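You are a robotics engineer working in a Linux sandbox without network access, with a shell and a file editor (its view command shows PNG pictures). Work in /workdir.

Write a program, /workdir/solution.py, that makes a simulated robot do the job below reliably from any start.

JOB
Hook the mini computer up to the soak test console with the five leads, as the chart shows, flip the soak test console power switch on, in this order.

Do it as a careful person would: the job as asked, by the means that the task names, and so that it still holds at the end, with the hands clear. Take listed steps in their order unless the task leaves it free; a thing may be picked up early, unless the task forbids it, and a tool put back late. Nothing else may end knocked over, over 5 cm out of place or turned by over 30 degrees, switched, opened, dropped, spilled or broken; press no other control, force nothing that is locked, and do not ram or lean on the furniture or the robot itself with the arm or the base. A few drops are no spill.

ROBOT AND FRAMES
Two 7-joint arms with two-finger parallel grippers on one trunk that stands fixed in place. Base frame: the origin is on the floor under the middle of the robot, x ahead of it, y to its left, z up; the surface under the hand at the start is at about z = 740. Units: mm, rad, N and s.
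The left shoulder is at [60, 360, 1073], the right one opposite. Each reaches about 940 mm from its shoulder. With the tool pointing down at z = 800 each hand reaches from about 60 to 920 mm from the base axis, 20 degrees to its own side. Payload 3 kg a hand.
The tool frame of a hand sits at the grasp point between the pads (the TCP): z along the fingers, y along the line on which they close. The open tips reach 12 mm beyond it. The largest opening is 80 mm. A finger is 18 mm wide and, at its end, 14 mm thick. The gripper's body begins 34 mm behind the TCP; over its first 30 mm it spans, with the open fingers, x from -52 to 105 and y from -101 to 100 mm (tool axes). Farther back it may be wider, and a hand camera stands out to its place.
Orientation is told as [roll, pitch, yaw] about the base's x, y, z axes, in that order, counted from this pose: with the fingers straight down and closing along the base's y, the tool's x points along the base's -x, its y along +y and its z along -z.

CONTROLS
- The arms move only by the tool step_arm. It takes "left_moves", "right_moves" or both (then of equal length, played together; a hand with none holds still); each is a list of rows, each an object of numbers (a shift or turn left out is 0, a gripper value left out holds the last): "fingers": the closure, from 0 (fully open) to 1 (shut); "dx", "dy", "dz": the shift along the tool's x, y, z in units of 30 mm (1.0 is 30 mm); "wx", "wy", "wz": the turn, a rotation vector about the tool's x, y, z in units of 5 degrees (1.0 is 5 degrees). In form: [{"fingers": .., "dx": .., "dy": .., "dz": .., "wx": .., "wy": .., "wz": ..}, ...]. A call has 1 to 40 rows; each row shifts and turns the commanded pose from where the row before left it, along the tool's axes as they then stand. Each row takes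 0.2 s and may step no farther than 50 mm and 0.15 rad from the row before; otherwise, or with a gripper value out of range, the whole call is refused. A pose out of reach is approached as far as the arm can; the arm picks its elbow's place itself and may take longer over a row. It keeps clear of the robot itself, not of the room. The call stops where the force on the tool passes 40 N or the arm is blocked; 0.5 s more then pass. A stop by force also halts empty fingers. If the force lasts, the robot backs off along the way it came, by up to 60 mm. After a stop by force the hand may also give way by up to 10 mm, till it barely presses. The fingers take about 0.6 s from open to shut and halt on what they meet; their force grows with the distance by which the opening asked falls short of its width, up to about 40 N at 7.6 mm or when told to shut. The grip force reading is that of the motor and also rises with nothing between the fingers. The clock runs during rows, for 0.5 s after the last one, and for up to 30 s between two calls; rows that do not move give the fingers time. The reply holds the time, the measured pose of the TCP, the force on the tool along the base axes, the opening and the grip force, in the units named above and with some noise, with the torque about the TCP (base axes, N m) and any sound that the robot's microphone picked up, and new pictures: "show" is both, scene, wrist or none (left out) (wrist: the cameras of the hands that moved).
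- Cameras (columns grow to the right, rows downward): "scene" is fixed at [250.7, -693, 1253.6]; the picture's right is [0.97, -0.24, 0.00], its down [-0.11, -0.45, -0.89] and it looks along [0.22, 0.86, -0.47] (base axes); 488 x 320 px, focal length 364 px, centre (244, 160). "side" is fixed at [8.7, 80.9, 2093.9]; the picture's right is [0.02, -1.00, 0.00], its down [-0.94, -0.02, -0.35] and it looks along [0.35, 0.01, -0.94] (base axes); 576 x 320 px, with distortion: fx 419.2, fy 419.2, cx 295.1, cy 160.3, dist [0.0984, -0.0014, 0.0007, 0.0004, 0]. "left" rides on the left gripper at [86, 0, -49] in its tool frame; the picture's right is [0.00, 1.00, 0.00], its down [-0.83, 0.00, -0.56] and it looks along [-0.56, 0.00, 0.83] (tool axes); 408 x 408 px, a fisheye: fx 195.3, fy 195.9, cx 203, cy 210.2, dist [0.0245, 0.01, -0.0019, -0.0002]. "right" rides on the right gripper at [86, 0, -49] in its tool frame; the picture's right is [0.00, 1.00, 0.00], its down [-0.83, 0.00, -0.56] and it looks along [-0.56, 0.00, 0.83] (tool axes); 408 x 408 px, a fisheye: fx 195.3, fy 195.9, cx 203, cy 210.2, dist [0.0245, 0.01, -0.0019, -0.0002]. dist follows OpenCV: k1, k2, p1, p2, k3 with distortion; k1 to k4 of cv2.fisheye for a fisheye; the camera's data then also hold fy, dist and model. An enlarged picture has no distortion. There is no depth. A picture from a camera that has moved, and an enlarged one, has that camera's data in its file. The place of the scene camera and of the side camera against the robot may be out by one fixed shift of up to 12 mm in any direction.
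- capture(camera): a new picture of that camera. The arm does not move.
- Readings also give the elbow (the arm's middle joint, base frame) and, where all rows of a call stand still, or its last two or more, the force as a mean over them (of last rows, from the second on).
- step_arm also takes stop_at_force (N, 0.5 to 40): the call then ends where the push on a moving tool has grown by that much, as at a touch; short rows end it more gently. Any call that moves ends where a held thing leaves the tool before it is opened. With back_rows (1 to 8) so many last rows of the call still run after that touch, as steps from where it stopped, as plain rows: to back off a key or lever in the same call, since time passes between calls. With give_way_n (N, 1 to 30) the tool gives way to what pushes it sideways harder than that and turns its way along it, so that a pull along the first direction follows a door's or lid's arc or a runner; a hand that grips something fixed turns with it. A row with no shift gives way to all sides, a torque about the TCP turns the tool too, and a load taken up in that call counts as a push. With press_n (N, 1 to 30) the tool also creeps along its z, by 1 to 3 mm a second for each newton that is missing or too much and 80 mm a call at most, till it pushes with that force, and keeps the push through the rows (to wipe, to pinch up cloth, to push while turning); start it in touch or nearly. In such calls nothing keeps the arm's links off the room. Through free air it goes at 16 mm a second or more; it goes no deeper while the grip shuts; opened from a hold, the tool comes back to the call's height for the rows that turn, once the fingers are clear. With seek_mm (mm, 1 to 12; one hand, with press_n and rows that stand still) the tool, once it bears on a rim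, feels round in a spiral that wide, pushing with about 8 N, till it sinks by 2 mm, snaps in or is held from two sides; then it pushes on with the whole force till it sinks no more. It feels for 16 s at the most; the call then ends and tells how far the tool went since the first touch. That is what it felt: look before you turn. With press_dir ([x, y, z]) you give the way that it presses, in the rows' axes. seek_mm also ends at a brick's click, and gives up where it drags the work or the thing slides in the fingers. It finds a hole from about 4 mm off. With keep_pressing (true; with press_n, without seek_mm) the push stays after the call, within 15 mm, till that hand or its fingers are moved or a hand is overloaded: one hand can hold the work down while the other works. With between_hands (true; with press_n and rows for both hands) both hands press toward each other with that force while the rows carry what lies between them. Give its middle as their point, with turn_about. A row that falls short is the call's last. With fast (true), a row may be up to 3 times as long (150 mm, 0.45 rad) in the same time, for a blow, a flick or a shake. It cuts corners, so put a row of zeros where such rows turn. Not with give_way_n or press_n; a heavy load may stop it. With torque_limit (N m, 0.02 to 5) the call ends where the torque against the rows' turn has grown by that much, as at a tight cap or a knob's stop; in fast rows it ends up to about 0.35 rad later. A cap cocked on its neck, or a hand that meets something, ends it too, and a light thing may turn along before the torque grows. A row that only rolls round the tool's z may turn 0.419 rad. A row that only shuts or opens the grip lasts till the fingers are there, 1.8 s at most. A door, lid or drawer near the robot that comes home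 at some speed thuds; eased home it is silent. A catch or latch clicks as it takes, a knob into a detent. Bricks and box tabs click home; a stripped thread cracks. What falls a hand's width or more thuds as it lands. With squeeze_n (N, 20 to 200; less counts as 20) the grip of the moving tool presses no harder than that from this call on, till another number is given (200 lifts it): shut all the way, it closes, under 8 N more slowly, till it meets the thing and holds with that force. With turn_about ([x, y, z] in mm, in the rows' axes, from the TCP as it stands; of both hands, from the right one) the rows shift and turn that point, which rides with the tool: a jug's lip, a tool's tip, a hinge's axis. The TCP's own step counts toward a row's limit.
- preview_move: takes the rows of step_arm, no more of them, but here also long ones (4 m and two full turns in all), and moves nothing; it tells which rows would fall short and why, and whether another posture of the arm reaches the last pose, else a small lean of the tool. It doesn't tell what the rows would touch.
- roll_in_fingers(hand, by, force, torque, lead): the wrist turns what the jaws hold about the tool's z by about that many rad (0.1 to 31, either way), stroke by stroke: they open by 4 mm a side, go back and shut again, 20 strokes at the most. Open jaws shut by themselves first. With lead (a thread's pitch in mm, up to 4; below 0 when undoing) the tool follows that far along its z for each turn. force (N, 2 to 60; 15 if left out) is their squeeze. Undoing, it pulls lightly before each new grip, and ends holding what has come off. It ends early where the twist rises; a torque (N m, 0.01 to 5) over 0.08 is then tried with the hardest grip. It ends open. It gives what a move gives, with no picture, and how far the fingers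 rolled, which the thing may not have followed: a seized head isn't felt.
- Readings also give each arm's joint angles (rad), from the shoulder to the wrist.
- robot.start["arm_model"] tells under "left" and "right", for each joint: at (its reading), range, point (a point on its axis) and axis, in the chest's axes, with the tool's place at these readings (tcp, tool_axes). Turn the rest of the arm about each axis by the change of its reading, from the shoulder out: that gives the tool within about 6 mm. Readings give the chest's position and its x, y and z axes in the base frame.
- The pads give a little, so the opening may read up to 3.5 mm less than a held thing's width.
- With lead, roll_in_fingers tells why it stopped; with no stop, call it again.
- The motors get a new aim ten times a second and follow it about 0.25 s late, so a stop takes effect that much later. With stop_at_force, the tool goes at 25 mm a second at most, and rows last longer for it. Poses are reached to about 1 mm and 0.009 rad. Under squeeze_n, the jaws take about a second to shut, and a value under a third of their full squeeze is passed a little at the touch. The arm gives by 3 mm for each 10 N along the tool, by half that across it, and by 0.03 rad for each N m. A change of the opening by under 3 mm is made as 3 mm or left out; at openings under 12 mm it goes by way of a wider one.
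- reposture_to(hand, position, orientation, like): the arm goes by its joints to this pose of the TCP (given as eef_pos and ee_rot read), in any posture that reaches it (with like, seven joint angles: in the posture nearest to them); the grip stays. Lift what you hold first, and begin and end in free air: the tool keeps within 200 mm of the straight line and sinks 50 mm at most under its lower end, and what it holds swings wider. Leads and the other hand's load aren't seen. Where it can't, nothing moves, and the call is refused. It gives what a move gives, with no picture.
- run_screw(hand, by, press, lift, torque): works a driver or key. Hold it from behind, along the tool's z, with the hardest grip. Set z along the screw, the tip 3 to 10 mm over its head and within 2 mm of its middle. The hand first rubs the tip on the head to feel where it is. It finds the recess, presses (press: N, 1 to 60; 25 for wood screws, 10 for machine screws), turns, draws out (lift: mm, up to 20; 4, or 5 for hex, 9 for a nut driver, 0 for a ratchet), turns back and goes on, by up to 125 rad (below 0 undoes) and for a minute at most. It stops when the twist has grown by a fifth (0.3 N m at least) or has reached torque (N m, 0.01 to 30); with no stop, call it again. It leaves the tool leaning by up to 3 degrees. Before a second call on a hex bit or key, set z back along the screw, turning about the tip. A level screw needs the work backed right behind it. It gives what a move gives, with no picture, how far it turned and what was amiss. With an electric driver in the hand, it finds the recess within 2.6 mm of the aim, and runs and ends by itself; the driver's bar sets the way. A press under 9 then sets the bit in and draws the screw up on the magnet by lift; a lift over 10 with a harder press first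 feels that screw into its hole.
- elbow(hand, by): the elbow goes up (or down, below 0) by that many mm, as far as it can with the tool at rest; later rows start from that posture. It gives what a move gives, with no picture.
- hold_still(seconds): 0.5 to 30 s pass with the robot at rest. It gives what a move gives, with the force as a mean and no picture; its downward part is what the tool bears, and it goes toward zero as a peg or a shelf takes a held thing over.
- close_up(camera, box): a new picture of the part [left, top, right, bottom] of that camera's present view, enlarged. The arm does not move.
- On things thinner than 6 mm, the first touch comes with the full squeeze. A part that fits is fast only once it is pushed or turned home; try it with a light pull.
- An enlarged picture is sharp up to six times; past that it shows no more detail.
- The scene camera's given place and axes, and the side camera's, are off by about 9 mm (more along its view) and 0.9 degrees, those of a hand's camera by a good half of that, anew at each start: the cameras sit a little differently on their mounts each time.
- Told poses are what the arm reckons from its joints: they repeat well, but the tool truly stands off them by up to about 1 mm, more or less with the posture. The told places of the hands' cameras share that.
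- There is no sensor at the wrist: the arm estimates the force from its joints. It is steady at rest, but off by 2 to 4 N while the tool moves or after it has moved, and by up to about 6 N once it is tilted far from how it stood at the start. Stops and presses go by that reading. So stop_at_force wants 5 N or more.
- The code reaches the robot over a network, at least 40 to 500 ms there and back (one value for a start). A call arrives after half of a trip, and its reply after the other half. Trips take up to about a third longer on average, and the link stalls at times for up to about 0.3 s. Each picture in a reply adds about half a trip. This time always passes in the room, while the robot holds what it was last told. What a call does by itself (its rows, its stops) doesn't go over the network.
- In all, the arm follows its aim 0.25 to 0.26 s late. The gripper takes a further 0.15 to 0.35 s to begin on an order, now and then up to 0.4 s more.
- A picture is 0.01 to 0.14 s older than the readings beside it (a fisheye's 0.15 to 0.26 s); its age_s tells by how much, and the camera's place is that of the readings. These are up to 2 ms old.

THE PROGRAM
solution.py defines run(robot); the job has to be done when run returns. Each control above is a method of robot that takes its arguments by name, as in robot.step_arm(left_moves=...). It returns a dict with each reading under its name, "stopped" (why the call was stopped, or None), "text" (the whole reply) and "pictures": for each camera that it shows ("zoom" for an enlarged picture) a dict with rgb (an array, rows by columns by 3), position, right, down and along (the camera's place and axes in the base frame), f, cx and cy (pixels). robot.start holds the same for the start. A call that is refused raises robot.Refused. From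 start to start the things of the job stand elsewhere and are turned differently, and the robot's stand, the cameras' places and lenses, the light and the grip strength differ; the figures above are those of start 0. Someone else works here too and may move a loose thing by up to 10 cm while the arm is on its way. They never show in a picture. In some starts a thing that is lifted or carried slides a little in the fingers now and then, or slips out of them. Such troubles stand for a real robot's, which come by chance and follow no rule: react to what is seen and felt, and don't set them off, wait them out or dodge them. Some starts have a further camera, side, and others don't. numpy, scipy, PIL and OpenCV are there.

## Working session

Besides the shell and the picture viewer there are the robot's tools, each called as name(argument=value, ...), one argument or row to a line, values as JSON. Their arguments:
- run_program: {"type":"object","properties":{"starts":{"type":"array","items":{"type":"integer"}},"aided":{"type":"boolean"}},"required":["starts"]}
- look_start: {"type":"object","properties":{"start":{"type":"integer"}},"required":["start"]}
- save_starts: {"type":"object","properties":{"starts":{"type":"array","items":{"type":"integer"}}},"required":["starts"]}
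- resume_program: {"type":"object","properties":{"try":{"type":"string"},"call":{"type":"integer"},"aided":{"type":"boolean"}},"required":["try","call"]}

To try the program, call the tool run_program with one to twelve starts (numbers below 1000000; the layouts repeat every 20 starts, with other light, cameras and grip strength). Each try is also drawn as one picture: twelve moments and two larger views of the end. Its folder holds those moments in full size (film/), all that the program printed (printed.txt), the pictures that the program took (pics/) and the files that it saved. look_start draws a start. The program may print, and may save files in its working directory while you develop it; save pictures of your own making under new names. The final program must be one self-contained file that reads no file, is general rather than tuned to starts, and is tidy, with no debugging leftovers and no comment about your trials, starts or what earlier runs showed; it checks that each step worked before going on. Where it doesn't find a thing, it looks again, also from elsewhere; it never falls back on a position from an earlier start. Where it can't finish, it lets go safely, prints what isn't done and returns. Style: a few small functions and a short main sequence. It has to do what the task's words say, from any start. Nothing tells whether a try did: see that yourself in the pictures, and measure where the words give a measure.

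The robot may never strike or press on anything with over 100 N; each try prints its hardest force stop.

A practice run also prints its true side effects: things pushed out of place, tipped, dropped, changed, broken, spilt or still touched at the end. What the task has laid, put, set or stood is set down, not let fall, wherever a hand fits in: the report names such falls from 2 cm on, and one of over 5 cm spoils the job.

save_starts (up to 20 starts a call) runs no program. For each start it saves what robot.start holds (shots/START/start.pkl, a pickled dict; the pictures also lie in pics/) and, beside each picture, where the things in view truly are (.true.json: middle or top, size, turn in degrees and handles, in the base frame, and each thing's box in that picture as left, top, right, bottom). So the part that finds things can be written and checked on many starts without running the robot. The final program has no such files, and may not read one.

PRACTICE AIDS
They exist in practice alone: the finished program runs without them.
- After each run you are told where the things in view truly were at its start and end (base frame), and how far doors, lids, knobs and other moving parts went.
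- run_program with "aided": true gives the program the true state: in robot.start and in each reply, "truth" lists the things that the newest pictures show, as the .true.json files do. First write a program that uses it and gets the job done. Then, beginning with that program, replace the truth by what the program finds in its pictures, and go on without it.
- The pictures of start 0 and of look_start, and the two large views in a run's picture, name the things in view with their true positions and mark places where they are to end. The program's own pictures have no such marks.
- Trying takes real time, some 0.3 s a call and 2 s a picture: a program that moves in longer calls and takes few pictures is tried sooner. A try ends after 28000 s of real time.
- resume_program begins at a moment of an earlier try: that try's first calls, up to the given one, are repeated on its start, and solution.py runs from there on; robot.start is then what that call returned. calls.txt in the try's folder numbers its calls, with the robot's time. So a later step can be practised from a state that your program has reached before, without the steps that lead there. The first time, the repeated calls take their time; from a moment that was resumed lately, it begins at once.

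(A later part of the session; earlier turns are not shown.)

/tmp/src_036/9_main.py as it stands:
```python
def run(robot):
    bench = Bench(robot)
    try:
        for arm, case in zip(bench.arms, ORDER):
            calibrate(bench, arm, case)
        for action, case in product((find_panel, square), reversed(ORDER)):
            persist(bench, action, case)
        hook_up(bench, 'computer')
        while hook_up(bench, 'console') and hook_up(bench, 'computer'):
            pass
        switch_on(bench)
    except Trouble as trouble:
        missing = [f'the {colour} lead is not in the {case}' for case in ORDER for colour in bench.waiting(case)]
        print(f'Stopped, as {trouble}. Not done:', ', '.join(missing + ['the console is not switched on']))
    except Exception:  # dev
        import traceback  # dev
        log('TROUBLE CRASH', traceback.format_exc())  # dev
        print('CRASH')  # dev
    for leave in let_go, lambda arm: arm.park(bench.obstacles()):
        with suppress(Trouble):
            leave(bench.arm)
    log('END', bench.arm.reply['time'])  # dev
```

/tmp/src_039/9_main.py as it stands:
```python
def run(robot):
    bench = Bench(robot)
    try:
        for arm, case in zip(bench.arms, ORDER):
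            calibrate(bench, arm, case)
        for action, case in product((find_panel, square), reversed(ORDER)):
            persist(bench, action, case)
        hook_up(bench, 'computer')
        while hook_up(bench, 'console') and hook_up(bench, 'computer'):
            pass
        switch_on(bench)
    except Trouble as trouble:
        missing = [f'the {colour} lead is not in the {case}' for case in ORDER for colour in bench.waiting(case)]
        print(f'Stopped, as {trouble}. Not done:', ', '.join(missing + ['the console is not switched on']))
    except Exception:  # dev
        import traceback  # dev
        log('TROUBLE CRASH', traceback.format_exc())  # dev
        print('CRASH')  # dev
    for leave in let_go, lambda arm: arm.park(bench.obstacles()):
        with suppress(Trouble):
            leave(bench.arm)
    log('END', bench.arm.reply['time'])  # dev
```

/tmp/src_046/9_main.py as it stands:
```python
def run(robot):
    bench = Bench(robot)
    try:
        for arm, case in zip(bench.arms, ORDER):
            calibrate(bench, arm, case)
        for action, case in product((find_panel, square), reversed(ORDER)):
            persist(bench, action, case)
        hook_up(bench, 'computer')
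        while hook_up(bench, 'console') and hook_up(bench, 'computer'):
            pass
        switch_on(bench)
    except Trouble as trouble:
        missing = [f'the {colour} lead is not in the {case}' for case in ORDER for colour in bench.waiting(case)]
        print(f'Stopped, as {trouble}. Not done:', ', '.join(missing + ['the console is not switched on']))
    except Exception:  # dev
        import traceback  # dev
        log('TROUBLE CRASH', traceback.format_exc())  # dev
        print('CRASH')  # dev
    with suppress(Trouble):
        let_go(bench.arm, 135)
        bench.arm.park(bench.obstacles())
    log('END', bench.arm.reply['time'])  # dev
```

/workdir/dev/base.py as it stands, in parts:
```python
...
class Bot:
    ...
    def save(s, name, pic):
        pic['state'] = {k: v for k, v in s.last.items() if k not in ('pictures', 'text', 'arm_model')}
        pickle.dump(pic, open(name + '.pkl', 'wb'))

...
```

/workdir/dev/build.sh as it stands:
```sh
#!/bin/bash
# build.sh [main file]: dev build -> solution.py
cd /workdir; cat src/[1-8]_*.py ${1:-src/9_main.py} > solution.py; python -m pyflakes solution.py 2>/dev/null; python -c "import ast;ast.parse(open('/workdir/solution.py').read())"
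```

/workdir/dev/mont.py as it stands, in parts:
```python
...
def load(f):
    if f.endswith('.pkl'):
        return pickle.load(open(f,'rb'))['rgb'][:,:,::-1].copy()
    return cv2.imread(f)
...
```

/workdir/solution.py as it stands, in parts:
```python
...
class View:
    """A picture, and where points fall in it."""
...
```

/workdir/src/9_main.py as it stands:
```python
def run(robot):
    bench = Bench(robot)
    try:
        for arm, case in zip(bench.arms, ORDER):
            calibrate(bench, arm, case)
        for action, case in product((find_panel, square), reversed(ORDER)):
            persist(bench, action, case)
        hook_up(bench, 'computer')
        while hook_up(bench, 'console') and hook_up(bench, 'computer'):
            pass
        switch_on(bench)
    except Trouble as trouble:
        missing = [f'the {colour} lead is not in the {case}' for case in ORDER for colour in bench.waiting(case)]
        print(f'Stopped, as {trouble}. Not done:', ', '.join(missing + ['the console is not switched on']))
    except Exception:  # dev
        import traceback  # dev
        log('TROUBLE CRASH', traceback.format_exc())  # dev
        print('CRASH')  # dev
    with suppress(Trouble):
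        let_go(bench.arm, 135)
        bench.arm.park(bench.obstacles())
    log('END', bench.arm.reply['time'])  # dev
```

```bash
cd /workdir; cat src/4_leads.py src/6_plan.py
```

```text
def relative_to_table(rgb, hidden):
    """The colours of a picture as shares of those of the bare table nearby."""
    shares = rgb / np.percentile(rgb[hidden == hidden.min()], 78, axis=0)
    bare = np.float32(~hidden & (shares.max(2) > 0.4) & (np.ptp(shares, axis=2) < 0.22))[::4, ::4, None].repeat(3, 2)
    nearby = (cv2.blur(bare * rgb[::4, ::4], (31, 31)) + 0.1) / (cv2.blur(bare, (31, 31)) + 0.001)
    table = cv2.medianBlur(np.where(bare, rgb[::4, ::4], nearby).astype(np.uint8), 31)
    return cv2.GaussianBlur(rgb, (0, 0), 0.6) / (cv2.resize(table, hidden.shape) + 1.0)


class Sight:
    """The leads in a view: how much of each one's colour the pixels show."""

    def __init__(self, view, solids):
        self.view = view
        size = len(view.rgb)
        rows, columns = np.mgrid[:size, :size]
        hidden = np.uint8(behind_hand(columns - view.picture['cx'], rows - view.picture['cy'], view.picture['f']))
        for pose, low, high in solids:
            points = place(pose, brick(low - [2, 3, 0], high + 3))
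            points = points[(points - view.position) @ view.axes[:, 2] > 30]
            if len(points):
                cv2.fillConvexPoly(hidden, cv2.convexHull(view.pixels(points).astype(np.int32)), 1)
        ratio = relative_to_table(view.rgb, hidden > 0)
        tint = ratio - ratio.mean(2, keepdims=True)
        hues = np.array([hue - np.mean(hue) for hue in HUES.values()])
        strength = np.linalg.norm(hues, axis=1)
        along = tint @ hues.T / strength
        scale = view.picture['f'] / (view.position[2] - TABLE)
        deep = cv2.erode(hidden, np.ones((int(20 * scale),) * 2))
        shares = along / strength * (along >= along.max(2, keepdims=True)) * (1 - deep[..., None])
        shares = np.clip(shares / np.clip(0.7 * np.percentile(shares, 99.93, axis=(0, 1)), 0.38, 0.7) - 0.1, 0, 1)
        pale = np.clip(2 - 5 * np.linalg.norm(tint, axis=2) / (ratio.mean(2) + 0.15), 0, 1)
        dark = np.clip(2 - 2.8 * ratio.max(2), 0, 1) * pale * (1 - hidden)
        shows = dict(zip(HUES, np.moveaxis(shares, 2, 0)), hidden=hidden,
                     black=cv2.morphologyEx(dark, cv2.MORPH_TOPHAT, np.ones((int(36 * scale),) * 2)))
        self.shows = {name: image.astype(np.float32) for name, image in shows.items()}

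    def at(self, colour, points):
        """How much of a colour is seen at a table of points."""
        return np.nan_to_num(self.view.sample(self.shows[colour], points), nan=colour == 'hidden')

    def rays(self, colour, poses, start, turns):
        """For each pose and turn, how much of a colour lies on a short ray from a point ahead of the pose."""
        rays = np.c_[np.cos(turns), np.sin(turns), 0 * turns][:, None] * np.arange(4, 21, 4)[:, None] + [start, 0, -2]
        return self.at(colour, place(poses, rays.reshape(-1, 3))).reshape(-1, len(turns), 5).mean(2)

    def match(self, colour, middles):
        """How well a plug's body, with its middle at each pose, fills its outline and has a cable behind it."""
        plug, fan = PLUGS[colour], np.linspace(-0.45, 0.45, 7)
        edge = outline(plug.body, plug.width, (0.6, 1.6, 3))
        rise = plug.height * (0.25 if plug.round else 0.45)
        seen = np.min([self.at(colour, place(middles, np.insert(edge, 2, z, axis=1))) for z in (-rise, rise)], axis=0)
        rear, front, right, left = np.subtract(*np.split(seen, 2, axis=1)).reshape(-1, 3, 4, 6).mean((1, 3)).T
        behind = self.rays(colour, middles, -plug.body / 2 - 3, np.pi + fan).max(1)
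        ahead = self.rays(colour, middles, plug.body / 2 + 3, fan).max(1)
        return 0.5 * np.minimum(left, right) + 0.1 * (left + right + rear + behind - ahead) + 0.2 * front

    def plugs(self, colour, area, heading):
        """Poses and scores of the best likenesses of a plug in an area (pose, low, high), given its likely heading."""
        def rate(middles):
            return self.match(colour, middles) - 0.12 * np.maximum(0.5 - np.cos(middles[:, 3] - heading), 0)

        plug, (pose, low, high) = PLUGS[colour], area
        spots = place(pose, lattice(np.arange(low[0], high[0], 3), np.arange(low[1], high[1], 3), [0]))
        spots[:, 2] = TABLE + plug.height / 2
        fill = self.at(colour, spots[:, None] + lattice([-4, 0, 4], [-4, 0, 4], [0])).mean(1)
        middles = lattice(np.argsort(-fill)[:250], np.arange(24) * np.pi / 12)
        middles = np.c_[spots[middles[:, 0].astype(int)], middles[:, 1]]
        scores, found = rate(middles), []
        while len(found) < 3 and len(scores):
            middle, score = search(rate, middles[np.argmax(scores)], (3, 3, 0, 0.25), (7, 7, 1, 7), 3)
            middle[3] = (middle[3] + np.pi) % (2 * np.pi) - np.pi
            found.append((shifted(middle, plug.body / 2), score))
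            elsewhere = np.linalg.norm((middles - middle)[:, :2], axis=1) > 25
            middles, scores = middles[elsewhere], scores[elsewhere]
        return sorted(found, key=lambda item: -item[1])

    def cable(self, colour, plug):
        """Points along the cable behind a plug, as far as it can be followed."""
        poses, fan = [shifted(plug, -PLUGS[colour].body - 6)], np.linspace(-0.6, 0.6, 13)
        seen = 1
        while len(poses) < min(seen + 4, 25):
            scores = self.rays(colour, poses[-1][None], 0, np.pi + fan)[0] - 0.1 * abs(fan)
            poses.append(shifted(poses[-1] + [0, 0, 0, fan[np.argmax(scores)]], -8))
            seen = len(poses) if scores.max() > 0.12 else seen
        return np.array(poses)[:seen, :3]

    def clutter(self, colour, poses, ground):
        """For each pose of a plug, the share of some ground (x and y from it) that other leads cover or that is unseen."""
        points = place(poses, np.insert(ground, 2, 2 - PLUGS[colour].height / 2, axis=1))
        return np.max([self.at(other, points) for other in self.shows if other != colour], axis=0).mean(1)


# ---------------------------------------------------------------- planning

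def covered(bench, colour, poses, back, reach=18):
    """For each pose of a plug, how much other leads cover the ground where the fingers come down to take it."""
    edge = PLUGS[colour].width / 2 + np.arange(2, reach, 2)
    return bench.sight.clutter(colour, poses, lattice(np.arange(-9, 10, 3) - back, np.r_[-edge, edge]))


def grips(bench, colour):
    """The light grips that a plug can be taken with where it lies, the best first."""
    pose, body = bench.loose[colour][None], PLUGS[colour].body
    failed = [grip.back for other, grip in bench.balked if other == colour and grip != FIRM]
    backs = {back: abs(back - 17) / 30 + 2 * covered(bench, colour, pose, back, 7)[0]
             for back in range(-3, body + 5, 5) if all(abs(back - other) > 7 for other in failed)}
    options = (Grip(back, LIGHT.height - 2 * abs(tilt), tilt, skew)
               for back, tilt, skew in product(backs, (0, 0.17, -0.3, 0.33, 0.45, -0.55), (0, 0.3, -0.3, 0.55, -0.55))
               if min(tilt * (back + 5 - body), tilt * (back - 5)) < 1.7)  # the fingers' low edge is beside the body
    return sorted((grip for grip in options if bench.fits(colour, pose, grip)[0]),
                  key=lambda grip: backs[grip.back] + abs(grip.tilt) + 1.5 * abs(grip.skew))


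def cramped(bench, colour):
    """Whether a plug lies too close to a case to be taken squarely."""
    return all(bench.room([holding(colour, bench.loose[colour], grip)], gape(colour, grip)) < 3 for grip in (LIGHT, FIRM))


def stroke(bench, case, colour):
    """How far out a plug has to come for the hand to fit between it and the cases."""
    plug, out = bench.loose[colour], place(bench.cases[case] * [0, 0, 0, 1], [-1, 0, 0])
    for length in range(30, 150, 5):
        if bench.room([holding(colour, plug + np.r_[out, 0] * (length - 5), LIGHT)], 30) > 3:
            break
    return length


def lane(bench, case, colour):
    """The ground that raking a plug out sweeps."""
    points = local(bench.cases[case], place(bench.loose[colour], [[PLUGS[colour].tip, 0, 0], [-60, 0, 0]]))
    return (bench.cases[case], points.min(0) - [stroke(bench, case, colour) + 40, 8, 50],
            points.max(0) + [0, 8, 50])


def corridor(bench, case, colour):
    """The ground that a lead's cable comes to lie on when it is plugged in."""
    socket = bench.socket(colour, case)
    out = min(local(socket, bench.loose.get(colour, socket)[:3])[0], -120)
    return socket, np.array([out - 15, -30 - 10 * SIDE[case], -99]), np.array([0, 30 - 10 * SIDE[case], 0])


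def inside(colour, poses, zones, margin=0):
    """For each pose of a plug, whether it comes within a margin of one of the zones."""
    return np.zeros(len(poses), bool) | (clearance(place(poses, brick(*extent(colour))), zones) < margin)


def spots(bench, case, colour, least):
    """Poses so far off at least to draw a plug to, the best first: out of the way, bare, with no slack in its cable."""
    pose, plug, now = bench.cases[case], PLUGS[colour], bench.loose[colour]
    cable = bench.sight.cable(colour, now)
    anchor = cable[-1] - [0, SIDE[case] * 8 * (25 - len(cable)), 0]
    points = place(pose, lattice(np.arange(-min(bench.edge[case], 210), -50, 5), np.arange(*GROUND[case], 8), [0]))
    points[:, 2] = now[2]
    points = points[np.linalg.norm(points - now[:3], axis=1) > least]
    poses = np.c_[points, np.arctan2(*(points - anchor)[:, 1::-1].T)]
    earlier = bench.waiting(case)[:bench.waiting(case).index(colour)]
    stuck = [other for other in bench.loose if other != colour and cramped(bench, other)]
    zones = [corridor(bench, case, other) for other in earlier] + [lane(bench, case, other) for other in stuck]
    swept = np.concatenate([np.linspace(anchor, now[:3] + share * (points - now[:3]), 14, axis=1)[:, 3:-3]
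                            for share in (0.3, 0.6, 1)], axis=1)
    slack = np.linalg.norm(now[:3] - anchor) - np.linalg.norm(points - anchor, axis=1)
    cost = (np.linalg.norm(points - now[:3], axis=1) + 3 * np.maximum(slack, 0) + 3 * np.maximum(300 - points[:, 0], 0)
            + 2000 * (covered(bench, colour, poses, FIRM.back) + bench.sight.clutter(colour, poses, brick(*extent(colour))[:, :2]))
            + 1300 * inside(colour, poses, zones) + 300 * inside(colour, poses, zones, 8) + 200 * (clearance(swept, bench.neighbours(colour)) < 5)
            + 400 * inside(colour, poses, bench.neighbours(colour), 22))
    if case == 'console':
        needed = np.linalg.norm(place(poses, [-45, 0, 0]) - place(bench.socket(colour, 'computer'), [-42, 0, 0]), axis=1)
        cost += 100 * np.maximum(needed - 380, 0)
    order, grip = np.argsort(cost)[:700], LIGHT if earlier else FIRM
    for shift in (0, 6):
        order = order[bench.fits(colour, poses[order] + [shift, 0, 0, 0], grip)]
    for turn in (-0.2, 0.2):  # its cable may turn it when it is let go
        cost[order] += 60 * ~bench.fits(colour, poses[order] + [3, 0, 0, turn], grip)
    order = order[np.argsort(cost[order])]
    log('  spot costs', cost[order][:60:12])  # dev
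    return poses[order]


def carry(bench, case, start, goal):
    """Stances that lead a held plug from one stance to another, far enough out to turn the hand."""
    pose = bench.cases[case]
    outward = -np.r_[np.cos(pose[3]), np.sin(pose[3]), 0, 0, 0]
    for out in range(100, 200, 15):
        way = [start, *[stance + outward * max(out + local(pose, stance[:3])[0], 0) for stance in (start, goal)], goal]
        if bench.room(way, 20) > min(bench.room([start], 20), bench.room([goal], 20), 9) - 1:
            break
    return [b for a, b in zip(way, way[1:]) if np.linalg.norm(b - a) > 0.01]


def approach(bench, case, start, goal):
    """Stances that lead a held plug to its socket: close along the panel, so that its cable bows out least."""
    pose = bench.cases[case]
    start, above = (np.r_[stance[:2], goal[2] + 25, stance[3:]] for stance in (start, goal))  # the hand is over the cases
    return [start, shifted(above, left=0.7 * local(goal, start[:3])[1]), above, goal]


def lookout(bench, stance):
    """The stance above a low one from which a hand, wide open, looks at what it is to take."""
    for up in (62, 80, 105):
        if bench.room([shifted(stance, up=up)], 80) > 8:
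            break
    return shifted(stance, up=up)


def rakes(bench, case, colour):
    """Ways to rake a plug out, the best first: where the fingers come down, how far they go, and whether to the table."""
    pose, plug, found = bench.cases[case], PLUGS[colour], []
    body = local(pose, place(bench.loose[colour], brick(*extent(colour))))
    cable = local(pose, bench.sight.cable(colour, bench.loose[colour]))
    lead = np.vstack([body, cable + [2, 0, 0]])
    middle = local(pose, place(bench.loose[colour], [-plug.body / 2 - 3, 0, 0]))
    for behind, spot in [(0, middle)] + [(6 + 8 * count, spot) for count, spot in enumerate(cable) if count > 1]:
        edge = lead[abs(lead[:, 1] - spot[1]) < 16, 0].max() + 5
        point = place(pose, [edge, spot[1], -41 if behind else -37.5])
        covered = bench.sight.clutter(colour, np.r_[point[:2], TABLE + plug.height / 2, pose[3]][None],
                                      lattice([0, 3, 6], np.arange(-14, 15, 4)))[0]
        length = min(stroke(bench, case, colour) + 5 + 0.5 * max(behind - 25, 0), max(edge + 135, 35))
        for awkward, turn, tilt in (0, 0, 0.1), (3, 0, 0.25), (8, 0, 0.42), (25, np.pi, -0.5), (35, np.pi, -0.75):
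            stance = poking(point, pose[3] + turn, tilt)
            room = bench.room([shifted(stance, -back * np.cos(turn)) for back in (3, 40)], NARROW)
            if room > 1 and clearance(hand_points(stance, NARROW), bench.neighbours(colour)) > 1:
                cost = behind + awkward + 200 * covered * bool(behind) + 6 * max(6 - room, 0)
                found.append((cost, stance, length * np.cos(turn), bool(behind)))
    return [option[1:] for option in sorted(found, key=lambda option: option[0])]


def shoves(bench, colour):
    """Ways to push a plug back by its tip, past the plugs beside it: where the fingers start and end."""
    pose, plug = bench.loose[colour], PLUGS[colour]
    for left, turn, tilt in product((0, 6, -6), (np.pi / 2, -np.pi / 2), (0, 0.3)):
        heading = (pose[3] + turn + np.pi) % (2 * np.pi) - np.pi
        start, end = (poking(place(pose, [plug.tip + ahead, left, 4.5 - plug.height / 2]), heading, tilt)
                      for ahead in (22, -32))
        swept = np.vstack([hand_points(stance, NARROW) for stance in np.linspace(start, end, 8)])
        if clearance(swept, bench.solids()) > 3 and clearance(swept, bench.neighbours(colour)) > 0:
            yield start, end


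def choices(bench, case, tried):
    """Steps that bring the work on, each with its lead, the most urgent first."""
    pose, first = bench.cases[case], bench.waiting(case)[0]
    outermost = sorted(bench.loose, key=lambda colour: local(pose, bench.loose[colour][:3])[0])
    free = [colour for colour in outermost if bench.grips[colour]]

    def clearing(zone, owner):
        return [(move, colour) for colour in free if colour != owner and tried[move, colour] < 4
                and inside(colour, bench.loose[colour][None], [zone])]

    if bench.ajar:
        yield push_on, bench.ajar
    for colour in outermost:
        if cramped(bench, colour) and (colour == first or tried[rake, colour] < 8):
            if colour in free and tried[move, colour] < 2 + tried[rake, colour]:
                yield move, colour
            yield from clearing(lane(bench, case, colour), colour)
            yield rake, colour
    if first in free:
        yield from clearing(corridor(bench, case, first), first)
        log('  covered', first, covered(bench, first, bench.loose[first][None], FIRM.back))  # dev
        if covered(bench, first, bench.loose[first][None], FIRM.back) > 0.03 and tried[stage, first] <= tried[plug_in, first]:
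            yield stage, first
        if tried[plug_in, first] <= 2 * tried[move, first] + 1 and (first, FIRM) not in bench.balked:
            yield plug_in, first
        yield from ((step, first) for step in (move, plug_in))
    if first in bench.loose:
        around = bench.loose[first], *extent(first) + [[-25], [25]]
        crowd = [colour for colour in outermost if inside(colour, bench.loose[colour][None], [around])]
        remedies = [(move, colour) for colour in crowd if colour in free and colour != first]
        remedies += [(shove, colour) for colour in sorted(crowd, key=lambda colour: colour != first)] + [(rake, first)]
        yield from sorted(remedies, key=lambda remedy: tried[remedy] // (1 + (remedy[0] is move)))
```

```bash
cd /workdir; cat src/7_steps.py
```

```text
# ---------------------------------------------------------------- steps

def nudge(arm, start, *goals):
    """Push toward some stances with the springy outside of a half-open finger and come back; tell how far it got."""
    arm.travel(start)
    any(arm.slide(goal, step=1.3, stop_at_force=32) for goal in goals)
    reached = np.linalg.norm(arm.read('eef_pos') - start[:3])
    log('  SQUARE', reached, arm.read('contact_force'), arm.read('grip_width'), (arm.reply['stopped'] or '')[45:80])  # dev
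    arm.slide(start)
    arm.grip(40)
    return reached


def square(bench, case):
    """Ease the ends of a case back in turn, till both stand against the rail behind it.

    Then the case neither gives way to the plugs nor stands in the way of a hand at the other one.
    """
    pose, (low, high) = bench.cases[case], CASES[case]
    ends = [(high[1] - 45, 0.45), (low[1] + 45, -0.45)][::SIDE[case]]  # each swings about the other's rear corner
    for turn in np.pi / 2, -np.pi / 2:
        outer, inner = ([np.r_[place(pose, [way - 48, left + slant * way, high[2] - 6]), pose[3] + turn, 0]
                         for way in (0, 40, 65)] for left, slant in ends)
        with suppress(NoWay):
            arm, reached = bench.enlist(shifted(outer[0], up=50), *outer, *inner), np.zeros(2)
            arm.grip(40)
            lower(arm, outer[0], 4)
            for _ in range(4):
                before, reached = reached, np.array([nudge(arm, *outer), nudge(arm, *inner)])
                if (reached < before + 2.5).all():
                    break
            let_go(arm, 135)
            return find_panel(bench, case)


def look_closely(bench, colour):
    """Pose of a loose plug, from a close view by the hand above it."""
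    rough = bench.loose[colour]
    bench.arm.open_wide()
    view = bench.arm.look(place(rough, lattice([-60, 25], [-40, 40], [0])))
    pose, score = Sight(view, bench.boxes()).plugs(colour, (rough, (-35, -18), (5, 18)), rough[3])[0]
    log('  hover', colour, local(rough, pose[:3]), pose[3] - rough[3], score, 'truly', truly(view, colour, pose))  # dev
    pose[3] = rough[3] + (pose[3] - rough[3] + np.pi) % (2 * np.pi) - np.pi
    if score < 0.4 or abs(pose[3] - rough[3]) > 0.6:
        raise Trouble(f'the {colour} plug is not where it was seen')
    return pose


def lower(arm, stance, most):
    """Come down gently to a stance; something may stop the hand so far above it at most."""
    if arm.stance[2] - stance[2] < 20 or not arm.slide(shifted(stance, up=15), step=5, stop_at_force=10):
        arm.slide(stance, step=2.5, stop_at_force=6)
    if arm.read('eef_pos')[2] - stance[2] > most:
        raise Trouble('the hand came down on something')


def take(bench, colour, grip, later):
    """Take a loose plug, with an arm that can go on through later stances; tell the grip that it got."""
    width, stance = PLUGS[colour].width, holding(colour, bench.loose[colour], grip)
    if not bench.fits(colour, bench.loose[colour][None], grip)[0]:
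        raise NoWay(f'there is no room for this grip on the {colour} plug')
    arm = bench.enlist(lookout(bench, stance), stance, *later)
    pose = look_closely(bench, colour)
    arm.grip(gape(colour, grip))
    stance = holding(colour, pose, grip)
    bench.balked.append((colour, grip))
    lower(arm, stance, (5 if PLUGS[colour].round else 6) - grip.height)  # the fingertips must reach below its middle
    held = arm.grip(0)
    log('  held', colour, grip, arm.stance[2] - stance[2], held - width)  # dev
    least, most = (width - 4, width + 1.5 - 2 * PLUGS[colour].round) if grip is FIRM else (4, width + 1.5)
    if not least < held < most:
        raise Trouble(f'the fingers did not shut on the {colour} plug alone')
    bench.balked.clear()
    return grip._replace(height=grip.height + arm.read('eef_pos')[2] - stance[2], skew=0)


def still_held(arm, colour):
    if arm.read('grip_width') < arm.held - 3:
        raise Trouble(f'the {colour} plug slipped out of the fingers')


def let_go(arm, height=90):
    """Set down what the hand may hold, and rise to a height over the table."""
    if arm.stance[2] < TABLE + height - 5:
        if arm.held is not None and arm.read('grip_width') > 2:
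            arm.slide(np.r_[arm.stance[:2], min(TABLE + 12, arm.stance[2]), arm.stance[3:]], step=2.5, stop_at_force=6)
        if arm.held is not None:
            arm.grip(arm.read('grip_width') + 9)
        arm.slide(np.r_[arm.stance[:2], TABLE + height, arm.stance[3:]])


def move(bench, case, colour, attempt, most_covered=1):
    """Draw a plug to a better place."""
    options, places = bench.grips[colour][:40], spots(bench, case, colour, 12 * min(attempt, 3) - 12)[:60]
    places = places[covered(bench, colour, places, FIRM.back) <= most_covered] if len(places) else places
    for spot, grip in product(places[::12], options[attempt % 2:] + options[:attempt % 2]):
        start, end = holding(colour, bench.loose[colour], grip), holding(colour, spot, grip._replace(skew=0))
        if not bench.fits(colour, spot[None], grip._replace(skew=0))[0]:
            continue
        way = carry(bench, case, shifted(start, up=22), shifted(end, up=22))
        with suppress(NoWay):
            grip = take(bench, colour, grip, [*way, end])
            log('  to', local(bench.cases[case], spot[:3]), spot[3], grip)  # dev
            arm = bench.arm
            arm.travel(shifted(arm.stance, up=22), *way)
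            still_held(arm, colour)
            arm.slide(shifted(holding(colour, spot, grip), up=1), step=2.5, stop_at_force=6)
            arm.grip(PLUGS[colour].width + 7)
            return let_go(arm)
    raise NoWay(f'there is no place for the {colour} plug')


def stage(bench, case, colour, attempt):
    """Draw a plug to where the table is bare round it."""
    move(bench, case, colour, attempt, 0.015)


def rake(bench, case, colour, attempt):
    """Draw a plug away from the cases with the fingertips."""
    options = rakes(bench, case, colour)
    for stance, length, to_table in options[2 * attempt % max(len(options), 1):][:30]:
        out, high = -np.sign(length), TABLE + 125 - stance[2]
        above = np.r_[shifted(stance, 68 + 55 * out, 0, high)[:4], -0.3]
        with suppress(NoWay):
            arm = bench.enlist(above, shifted(stance, up=high), stance, shifted(stance, -length))
            log('  rake', local(bench.cases[case], stance[:3]), stance[3:], length, to_table, bench.room([stance], NARROW))  # dev
            stance[:2] += (look_closely(bench, colour) - bench.loose[colour])[:2]
            arm.grip(NARROW)
            arm.travel(shifted(stance, 9 * out, 0, high))
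            if arm.slide(shifted(stance, 9 * out, 0, 17), step=4, stop_at_force=10):
                raise Trouble('the hand came down on something')
            if arm.slide(shifted(stance, up=15), step=1.2, stop_at_force=5):
                arm.slide(shifted(arm.stance, out))
            lower(arm, np.r_[arm.stance[:2], stance[2] - 3 * to_table, stance[3:]], 3.5)
            arm.slide(shifted(arm.stance, up=0.6))
            arm.slide(shifted(arm.stance, -length), step=5, stop_at_force=15)
            arm.slide(shifted(arm.stance, -5 * out, 0, 14))
            return let_go(arm)
    raise NoWay(f'the fingers cannot get behind the {colour} plug')


def shove(bench, case, colour, attempt):
    """Push a plug back along its cable with the fingertips."""
    for start, end in shoves(bench, colour):
        with suppress(NoWay):
            arm = bench.enlist(lookout(bench, start), start, end)
            log('  shove', start, end)  # dev
            arm.grip(NARROW)
            lower(arm, start, 4)
            arm.slide(end + [0, 0, arm.stance[2] - start[2] + 0.5, 0, 0], step=4, stop_at_force=12)
            return let_go(arm)
    raise NoWay(f'the fingers cannot get before the {colour} plug')


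def push(arm, force):
    """Push straight ahead, slowly, till the push is so hard; tell whether a plug has snapped in."""
    for length in 35, 25:
        if arm.slide(shifted(arm.stance, length), step=0.9, stop_at_force=force) or arm.heard('snap'):
            break
    log('  pushed', force, local(arm.aim[:4], arm.read('eef_pos')), arm.read('contact_force'), arm.sounds)  # dev
    return arm.heard('snap')


def seat(bench, case, colour):
    """Push the held plug home and let it go, feeling for the hole if need be; tell whether it is out of the hand."""
    arm = bench.arm
    arm.sounds.clear()
    if not (push(arm, 22) or push(arm, 34)):
        still_held(arm, colour)
        arm.slide(shifted(arm.stance, -2))
        arm.seek()
    if arm.heard('snap') or push(arm, 34):
        bench.seated.add((colour, case))
    elif not arm.slide(shifted(arm.stance, -20), step=1, stop_at_force=10):  # a harder pull would drag the case
        return False
    arm.slide(shifted(arm.stance, 0.15 * min(arm.read('contact_force')[0], 0)))
    arm.grip(arm.read('grip_width') + 5)
    arm.slide(shifted(arm.stance, up=30), step=5)
    arm.travel(shifted(arm.stance, -15, 0, 35))
    return True


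def sight_socket(bench, case, colour):
    """How far to the left of its supposed place a socket is seen from the hand that holds its plug before it."""
    arm = bench.arm
    still_held(arm, colour)
    view = arm.look(arm.stance[:3] + lattice([-65, 15], [-22, 22], [0, 12]) @ tool_axes(arm.stance).T)
    seen, score = fit_panel(view, bench.cases[case], 10, [SOCKETS[case][CHART[colour][case]]])
    log('  socket', local(bench.cases[case], seen[:3]), score, 'in hand', truly(view, colour, shifted(arm.stance[:4], *-holding(colour, np.zeros(4), FIRM)[:3])))  # dev
    if score < 0.3:
        raise Trouble(f'the socket for the {colour} plug is not seen')
    return local(bench.cases[case], seen[:3])[1]


def plug_in(bench, case, colour, attempt):
    """Take a plug and push it into its socket; bring it back if it does not go in."""
    tip, socket = PLUGS[colour].tip, bench.socket(colour, case)
    home = holding(colour, socket, FIRM)
    if case == 'computer' and clearance(hand_points(home, 0), bench.boxes()) < 1:
        square(bench, 'console')
    way = approach(bench, case, holding(colour, bench.loose[colour], FIRM), shifted(home, -tip - 32))
    grip = take(bench, colour, FIRM, [*way, home, shifted(home, up=40)])
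    droop = 0.09 * (bench.misses[colour] % 3)  # a plug that lay nose down points low in the fingers
    home = holding(colour, socket, grip._replace(height=grip.height - 26 * droop, tilt=grip.tilt + droop))
    arm = bench.arm
    arm.aim = home  # dev
    arm.travel(*way)
    arm.slide(shifted(home, -tip - 4, sight_socket(bench, case, colour)), step=5, stop_at_force=10)
    if not seat(bench, case, colour):
        bench.misses[colour] += 1
        arm.slide(way[-1], step=3)
        arm.travel(*way[-2::-1])
        raise Trouble(f'the {colour} plug did not go into the {case}')
    del bench.misses[colour]


def push_on(bench, case, colour, attempt):
    """Take a plug that sticks in its socket and push it home."""
    stance = holding(colour, shifted(bench.socket(colour, case), -4, (0, 2.5, -2.5)[attempt % 3]), FIRM)
    arm = bench.enlist(shifted(stance, -15, 0, 65), stance, shifted(stance, 25))
    arm.aim = stance  # dev
    arm.grip(PLUGS[colour].width + 4)
    arm.travel(shifted(stance, up=25))
    lower(arm, stance, 4)
    arm.grip(0)
    if not seat(bench, case, colour):
        arm.slide(shifted(stance, -60), step=3)
        raise Trouble(f'the {colour} plug did not go home in the {case}')


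def advance(bench, case, tried):
    """Look, and do the most urgent step that there is a way for; tell whether there was anything to do."""
    survey(bench, case)
    if not bench.waiting(case):
        return False
    bench.grips = {colour: grips(bench, colour) for colour in bench.loose}
    for step, colour in choices(bench, case, tried):
        log('STEP', step.__name__, colour, case, tried[step, colour], bench.arm.reply['time'])  # dev
        tried[step, colour] += 1
        with suppress(NoWay):
            step(bench, case, colour, tried[step, colour] - 1)
            bench.balked.clear()
            return True
    raise Trouble(f'no way is found to plug the {bench.waiting(case)[0]} lead into the {case}')


def persist(bench, action, *arguments):
    """Do something till it works, letting go and changing arms after each setback."""
    while True:
        try:
            result = action(bench, *arguments)
            bench.shunned = None
            return result
        except Trouble:
            log('TROUBLE', sys.exc_info()[1])  # dev
            bench.setbacks += 1
            if bench.setbacks > PATIENCE:
                raise
            let_go(bench.arm, 135)
            bench.shunned = bench.arm


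def hook_up(bench, case):
    """Plug all five leads into a case; tell whether there was anything to do."""
    tried = Counter()
    for _ in range(60):
        if not persist(bench, advance, case, tried):
            return bool(tried)
    raise Trouble(f'the leads would not all go into the {case}')


def rocker(bench):
    """Points that cover the red rocker as it is seen from a set place, in the console's frame."""
    pose = bench.cases['console']
    top = place(pose, SWITCH)
    arm = bench.enlist(poking(top + [0, 0, 60], pose[3], 0.25))
    arm.open_wide()
    view = arm.look(top + lattice([-35, 35], [-35, 35], [0]))
    rgb, points = plan_of(view, top[2], top[:2] - 35, top[:2] + 35, 3)
    red = local(pose, points[np.nan_to_num(redness(rgb)) > 0.5])
    log('SWITCH', len(red), len(red) and np.percentile(red, 99, axis=0), arm.sounds, [(t['now'], local(pose, t['pivot'])) for t in view.truth or [] if 'switch' in t['name']])  # dev
    if len(red) < 2000:
        raise Trouble('the rocker is not seen')
    return red


def press(bench, point, force):
    """Press down on a point of the console's top with the fingertips; tell whether something clicked."""
    stance = poking(place(bench.cases['console'], point), bench.cases['console'][3], -0.25)
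    arm = bench.enlist(shifted(stance, up=60), shifted(stance, up=-14))
    arm.grip(NARROW)
    arm.travel(shifted(stance, up=10))
    arm.sounds.clear()
    arm.slide(shifted(stance, up=-14), step=0.7, stop_at_force=force)
    arm.slide(shifted(stance, up=50))
    return arm.heard('click')


def switch_on(bench):
    """Press the rocker's raised far edge down, and see that its top has tipped away from the camera."""
    off = persist(bench, rocker)
    for force, beyond in (12, 8), (24, 4), (34, 11):
        edge = [np.percentile(off[:, 0], 99) + beyond, np.median(off[:, 1]), SWITCH[2]]
        clicked = persist(bench, press, edge, force)
        if len(persist(bench, rocker)) < (0.96 if clicked else 0.9) * len(off):
            return
    raise Trouble('the rocker did not go over')
```

```bash
cd /workdir; cat runs/047_start149/log.txt | cut -c1-260 | head -40; cat runs/047_start149/calls.txt | head -20; cat runs/047_start149/printed.txt; ls runs/047_start149/pics | head
```

```text
  swing left [255.63 813.77 832.     0.    -0.35] 8
  way attempt 0 dist 1.47 slack 0.74 room 55.73
    l repo 2.3 [255.4 814.3 832.1] [-0.    0.35 -0.  ] F [ 0.  -0.3 -2.3] w 80.0 q [-0.69  0.37 -0.39  2.29 -0.26  0.7  -0.86]  
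    l step 3.5 [255.6 814.2 832. ] [-0.    0.35 -0.  ] F [-0.1 -0.3 -2.4] w 35.8 q [-0.69  0.37 -0.39  2.29 -0.26  0.69 -0.85]  
    l hold 4.6 [255.6 814.2 832. ] [-0.    0.35 -0.  ] F [ 0.  -0.4 -2.4] w 35.8 q [-0.69  0.37 -0.39  2.29 -0.26  0.69 -0.85]  
  pic 1 pads
EYE left [ 6.87  9.89 -8.63] 0.029265089
  swing left [258.24 858.69 832.     0.    -0.35] 8
  way attempt 0 dist 0.2 slack 0.89 room 55.23
    l repo 5.8 [257.9 850.5 829.5] [ 0.02  0.36 -0.  ] F [ -3.4 -27.3  -1.4] w 35.8 q [-0.72  0.45 -0.39  2.18 -0.24  0.7  -0.9 ]  
    l step 6.6 [257.7 850.6 829.3] [ 0.02  0.36 -0.  ] F [ -3.5 -27.6  -1.4] w 35.8 q [-0.72  0.45 -0.39  2.19 -0.25  0.7  -0.9 ]  
    l hold 7.7 [257.7 850.6 829.3] [ 0.02  0.36 -0.  ] F [ -3.5 -27.6  -1.4] w 35.8 q [-0.72  0.45 -0.39  2.19 -0.25  0.7  -0.9 ]  
  pic 2 pads
EYE left [ 13.67  13.89 -11.19] 0.03275309
  swing left [261.14 908.61 832.     0.    -0.35] 8
  way attempt 0 dist 0.31 slack 1.03 room 51.24
    l repo 8.8 [257.7 851.  828.8] [0.03 0.36 0.  ] F [-1.7 -3.  -0.8] w 35.8 q [-0.72  0.45 -0.4   2.19 -0.26  0.69 -0.89] stopped (left hand): the force on the tool passed its limit at 52 N (the readings are from after the stop); th 
  REFUSED the left arm was stopped: stopped (left hand): the force on the tool passed its limit at 52 N (the readings are from after the stop); the commanded pose is now the measured one
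  way attempt 0 dist 0.34 slack 1.03 room 50.7
    l repo 9.8 [258.6 851.9 827.8] [0.05 0.35 0.01] F [-2.3 -6.4  0.9] w 35.8 q [-0.71  0.45 -0.41  2.2  -0.27  0.66 -0.86] stopped (left hand): the force on the tool passed its limit at 53 N (the readings are from after the stop); th 
  REFUSED the left arm was stopped: stopped (left hand): the force on the tool passed its limit at 53 N (the readings are from after the stop); the commanded pose is now the measured one
  way attempt 0 dist 0.37 slack 1.02 room 48.42
    l repo 10.8 [257.9 852.5 826.1] [0.07 0.35 0.01] F [-2.8 -7.4 -0.1] w 35.8 q [-0.7   0.45 -0.41  2.21 -0.28  0.64 -0.85] stopped (left hand): the force on the tool passed its limit at 57 N (the readings are from after the stop); th 
  REFUSED the left arm was stopped: stopped (left hand): the force on the tool passed its limit at 57 N (the readings are from after the stop); the commanded pose is now the measured one
  way attempt 0 dist 0.4 slack 1.04 room 45.91
    l repo 11.8 [258.4 853.  824.8] [0.08 0.36 0.02] F [-2.5 -8.2 -0.1] w 35.8 q [-0.69  0.46 -0.42  2.21 -0.29  0.63 -0.83] stopped (left hand): the force on the tool passed its limit at 51 N (the readings are from after the stop); th 
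  REFUSED the left arm was stopped: stopped (left hand): the force on the tool passed its limit at 51 N (the readings are from after the stop); the commanded pose is now the measured one
    l step 13.0 [258.9 850.4 875.2] [0.07 0.36 0.01] F [-1.3 -0.7 -2.7] w 35.8 q [-0.68  0.33 -0.43  2.22 -0.31  0.75 -0.85]  
  swing left [ 370.    660.   1105.      0.77    0.  ] 1
  way attempt 0 dist 1.69 slack 0.67 room 95.77
    l repo 15.3 [ 370.   660.4 1105.1] [ 0.   -0.    0.77] F [-0.6 -0.1 -1.1] w 35.8 q [ 0.01 -0.5  -0.69  2.37 -0.34  1.19  0.28]  
END 15.3
1 2.3 s reposture_to
2 3.5 s step_arm
3 4.6 s hold_still
4 4.7 s close_up
5 5.8 s reposture_to
6 6.6 s step_arm
7 7.7 s hold_still
8 7.8 s close_up
9 8.8 s reposture_to
10 9.8 s reposture_to
11 10.8 s reposture_to
12 11.8 s reposture_to
13 13.0 s step_arm
14 15.3 s reposture_to
Stopped, as the left arm was stopped: stopped (left hand): the force on the tool passed its limit at 51 N (the readings are from after the stop); the commanded pose is now the measured one. Not done: the green lead is not in the computer, the yellow lead is not in the computer, the blue lead is not in the computer, the black lead is not in the computer, the red lead is not in the computer, the black lead is not in the console, the red lead is not in the console, the yellow lead is not in the console, the blue lead is not in the console, the green lead is not in the console, the console is not switched on
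000_left.json
000_left.png
000_right.json
000_right.png
000_scene.json
000_scene.png
000_side.json
000_side.png
004_zoom.json
004_zoom.png
```

look_start(
  start=149,
)

```text
time: 0.0
left_eef_pos: [549.2, 360.4, 1157.9]
left_ee_rot: [-0.001, 0.0, 0.0]
left_contact_force: [0.0, 0.0, 0.0]
left_torque: [0.0, 0.0, 0.0]
left_grip_width: 80.0
left_finger_force: 0.0
left_joint angles: [0.01, -0.225, -0.01, 2.096, -0.002, 1.271, 0.002]
left_elbow: [70.1, 361.0, 1399.0]
right_eef_pos: [501.7, -158.9, 1128.3]
right_ee_rot: [0.0, 0.0, 0.0]
right_contact_force: [0.0, 0.0, 0.0]
right_torque: [0.0, 0.0, 0.0]
right_grip_width: 80.0
right_finger_force: 0.1
right_joint angles: [0.281, -0.227, 0.134, 2.171, 0.033, 1.196, 0.401]
right_elbow: [64.8, -347.0, 1399.1]
chest position: [-0.1, 0.1, 1072.9]
chest axes: [[1.0, 0.0, 0.0], [0.0, 1.0, 0.0], [0.0, 0.0, 1.0]]
pictures: runs/048_start149/pics/000_scene.png, runs/048_start149/pics/000_right.png, runs/048_start149/pics/000_left.png, runs/048_start149/pics/000_side.png
```

```bash
cd /workdir; python -c "
from PIL import Image
import numpy as np
ims=[]
for d in ['runs/047_start149','runs/048_start149']:
    row=[]
    for n in ['000_left','000_right','000_scene']:
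        im=Image.open(f'{d}/pics/{n}.png').convert('RGB'); a=np.array(im); print(d,n,a.mean(),a.max())
        row.append(np.array(im.resize((408,408))))
    ims.append(np.hstack(row))
Image.fromarray(np.vstack(ims)).save('v/a.png')
for n in ['004_zoom','008_zoom']:
    a=np.array(Image.open(f'runs/047_start149/pics/{n}.png').convert('RGB')); print(n,a.mean(),a.max())
"
```

```text
runs/047_start149 000_left 18.362959358580035 33
runs/047_start149 000_right 19.491729943611432 26
runs/047_start149 000_scene 17.961883111338796 28
runs/048_start149 000_left 24.61406470267846 255
runs/048_start149 000_right 25.688341022683584 255
runs/048_start149 000_scene 22.99708418715847 255
004_zoom 20.6321567025503 32Traceback (most recent call last):
  File "<string>", line 13, in <module>
    a=np.array(Image.open(f'runs/047_start149/pics/{n}.png').convert('RGB')); print(n,a.mean(),a.max())
               ~~~~~~~~~~^^^^^^^^^^^^^^^^^^^^^^^^^^^^^^^^^^^
    fp = builtins.open(filename, "rb")
FileNotFoundError: [Errno 2] No such file or directory: 'runs/047_start149/pics/008_zoom.png'
```

View /workdir/v/a.png

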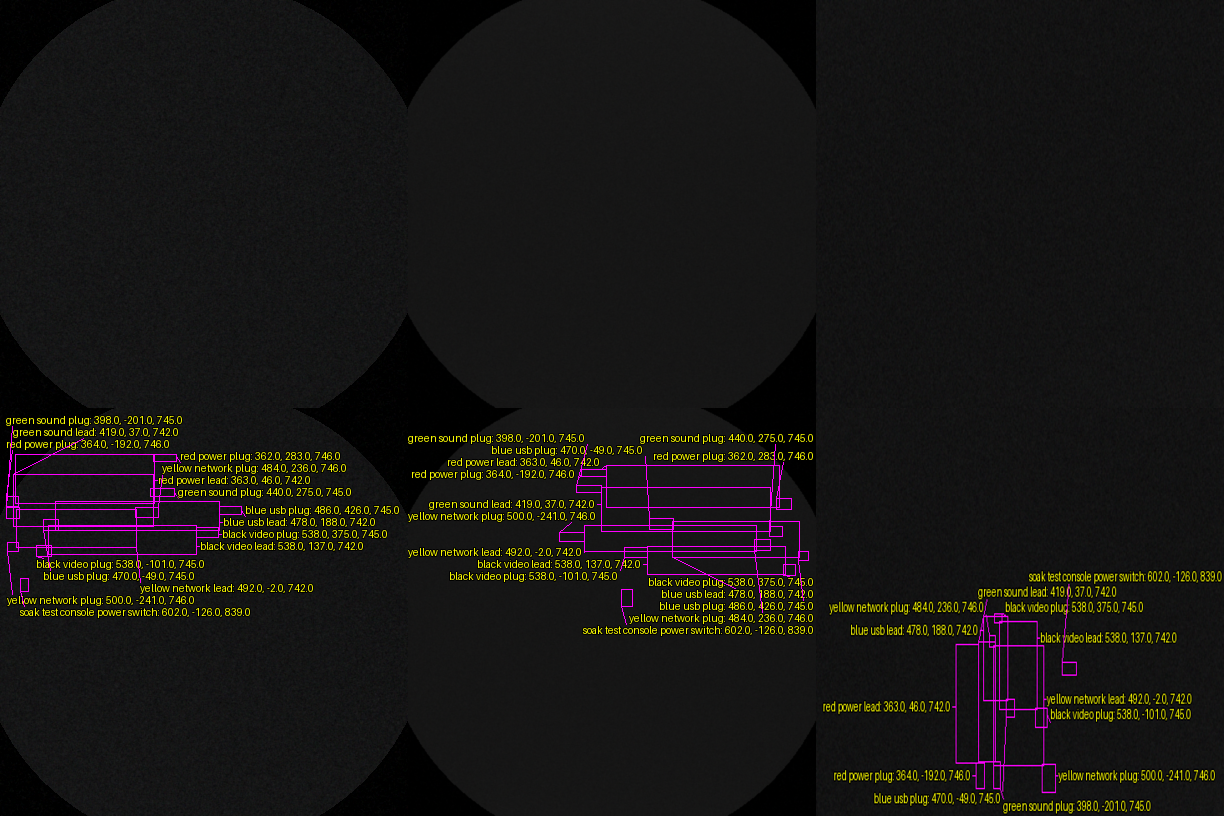

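```bash
cd /workdir; python -c "
from PIL import Image
import numpy as np, cv2
row=[]
for n in ['000_left','000_right','000_scene','000_side','004_zoom']:
    a=np.array(Image.open(f'runs/047_start149/pics/{n}.png').convert('RGB')).astype(np.float32)
    b=cv2.GaussianBlur(a,(0,0),2)
    h,w=b.shape[:2]; c=b[h//5:-h//5,w//5:-w//5]
    print(n,a.shape,c.mean((0,1)),c.std((0,1)),a[h//5:-h//5,w//5:-w//5].std((0,1)))
    b=np.clip((b-c.mean((0,1)))/(c.std()+1e-6)*40+128,0,255).astype(np.uint8)
    row.append(cv2.resize(b,(300,300)))
Image.fromarray(np.hstack(row)).save('v/a.png')
"; cat runs/047_start149/pics/000_left.json; python - <<'E'
import glob, numpy as np
from PIL import Image
out=[]
for f in sorted(glob.glob('/workdir/runs/*/pics/000_left.png')):
    a=np.array(Image.open(f).convert('RGB'))[60:-60,60:-60]
    out.append((f.split('/')[3].split('start')[1], round(float(np.percentile(a,70)))))
d={}
for s,v in out: d[int(s)]=v
print(sorted(d.items(), key=lambda t:t[1]))
E
```

```text
000_left (408, 408, 3) [19.935041 20.287271 20.685225] [0.7213268 0.7202662 0.7277121] [2.5007553 2.5057807 2.5097942]
000_right (408, 408, 3) [21.587175 21.492147 21.3557  ] [0.36687157 0.36723185 0.36877462] [0.85314846 0.8493472  0.8539498 ]
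000_scene (320, 488, 3) [17.739496 17.689394 17.944914] [0.54078424 0.5508187  0.5389286 ] [1.9699696 1.9737773 1.965607 ]
000_side (320, 576, 3) [20.228155 21.455397 21.835907] [1.6840132 4.8342986 4.7268453] [3.171828  6.183962  6.0760326]
004_zoom (408, 408, 3) [20.255848 20.621115 21.061232] [0.67620724 0.6744381  0.6829447 ] [2.4929652 2.5064924 2.510385 ]
{"position": [462.6, 359.6, 1206.5], "right": [-0.0007, 1.0, -0.0013], "down": [0.8274, 0.0013, 0.5614], "along": [0.5614, -0.0007, -0.8274], "f": 195.3, "cx": 203.0, "cy": 210.2, "fy": 195.9, "dist": [0.0245, 0.01, -0.0019, -0.0002], "model": "fisheye", "age_s": 0.221}[(149, 22), (115, 125), (22, 126), (117, 129), (139, 130), (133, 131), (146, 132), (118, 133), (122, 137), (32, 138), (107, 138), (20, 139), (7, 142), (35, 142), (6, 144), (153, 144), (101, 145), (10, 146), (13, 146), (137, 146), (147, 147), (15, 148), (33, 149), (110, 149), (140, 149), (2, 150), (30, 150), (113, 150), (125, 151), (154, 151), (4, 152), (18, 152), (16, 155), (0, 156), (38, 156), (135, 156), (112, 157), (132, 158), (130, 159), (29, 161), (31, 161), (102, 161), (127, 162), (156, 162), (121, 163), (124, 166), (138, 166), (47, 167), (141, 167), (12, 168), (105, 169), (148, 170), (11, 171), (25, 172), (37, 173), (104, 173), (143, 175), (24, 178), (9, 180), (144, 182), (5, 183), (21, 183), (3, 184), (27, 184), (119, 184), (151, 186), (1, 187), (8, 187), (39, 189), (14, 213), (23, 213)]
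```

View /workdir/v/a.png

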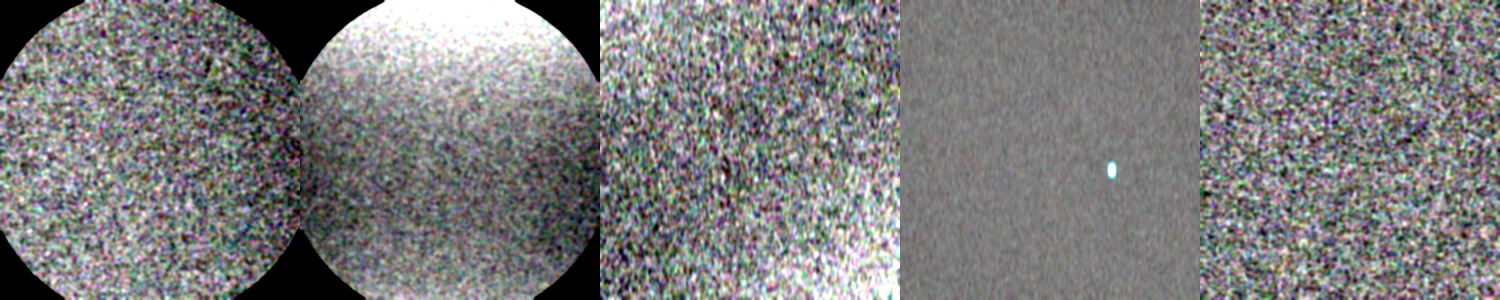

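```bash
cd /workdir; bash dev/build.sh; cat > /tmp/t_spot.py <<'E'
import glob, json, numpy as np, sys
sys.path.insert(0,'/workdir')
import solution as S
from PIL import Image
S.log=lambda *a:None
seen=set()
rows=[]
for f in sorted(glob.glob('/workdir/runs/*/pics/000_left.png')):
    d=f.split('/')[3]; s=int(d.split('start')[1])
    if s in seen or not glob.glob('/workdir/runs/'+d+'/calls.txt'): continue
    seen.add(s)
    out=[]
    for side,fn in (('left',S.spot_computer),('right',S.spot_console)):
        p=json.load(open(f.replace('left.png',side+'.json'))); p['rgb']=np.array(Image.open(f.replace('left',side)).convert('RGB'))
        p['position']=np.array(p['position'])
        pose,score=fn(S.View(p,np.zeros(6)))
        out+= [*pose[[0,1,3]],score]
    rows.append([s]+out)
rows=np.array(rows)
np.set_printoptions(precision=2,suppress=True,linewidth=200)
print(rows[np.argsort(rows[:,4])[:6]]); print(rows[np.argsort(rows[:,8])[:6]])
ok=rows[rows[:,0]!=149]
print(ok.min(0)); print(ok.max(0))
E
python /tmp/t_spot.py
```

```text
[[149.   255.82 644.47  -0.06   0.07 736.   278.     0.     0.02]
 [117.   492.76 335.6   -0.07   0.61 482.    30.     0.     0.47]
 [147.   476.38 421.04   0.01   0.65 473.   143.     0.     0.5 ]
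 [127.   476.07 391.1   -0.03   0.65 478.   141.     0.     0.48]
 [102.   490.55 292.68   0.03   0.66 480.    19.     0.     0.48]
 [ 47.   471.91 378.56   0.     0.66 474.   154.     0.     0.5 ]]
[[149.   255.82 644.47  -0.06   0.07 736.   278.     0.     0.02]
 [  6.   591.9  286.15   0.01   0.71 559.    23.     0.     0.39]
 [156.   496.54 323.43   0.01   0.72 484.    41.     0.     0.39]
 [139.   596.46 345.73  -0.09   0.7  570.    51.     0.     0.42]
 [154.   569.19 430.1    0.1    0.93 580.   129.     0.     0.43]
 [133.   479.05 264.57   0.08   0.87 481.   -26.     0.     0.44]]
[  0.   469.48 256.42  -0.09   0.61 467.   -37.     0.     0.39]
[156.   650.76 494.28   0.15   0.96 626.   198.     0.     0.52]
```

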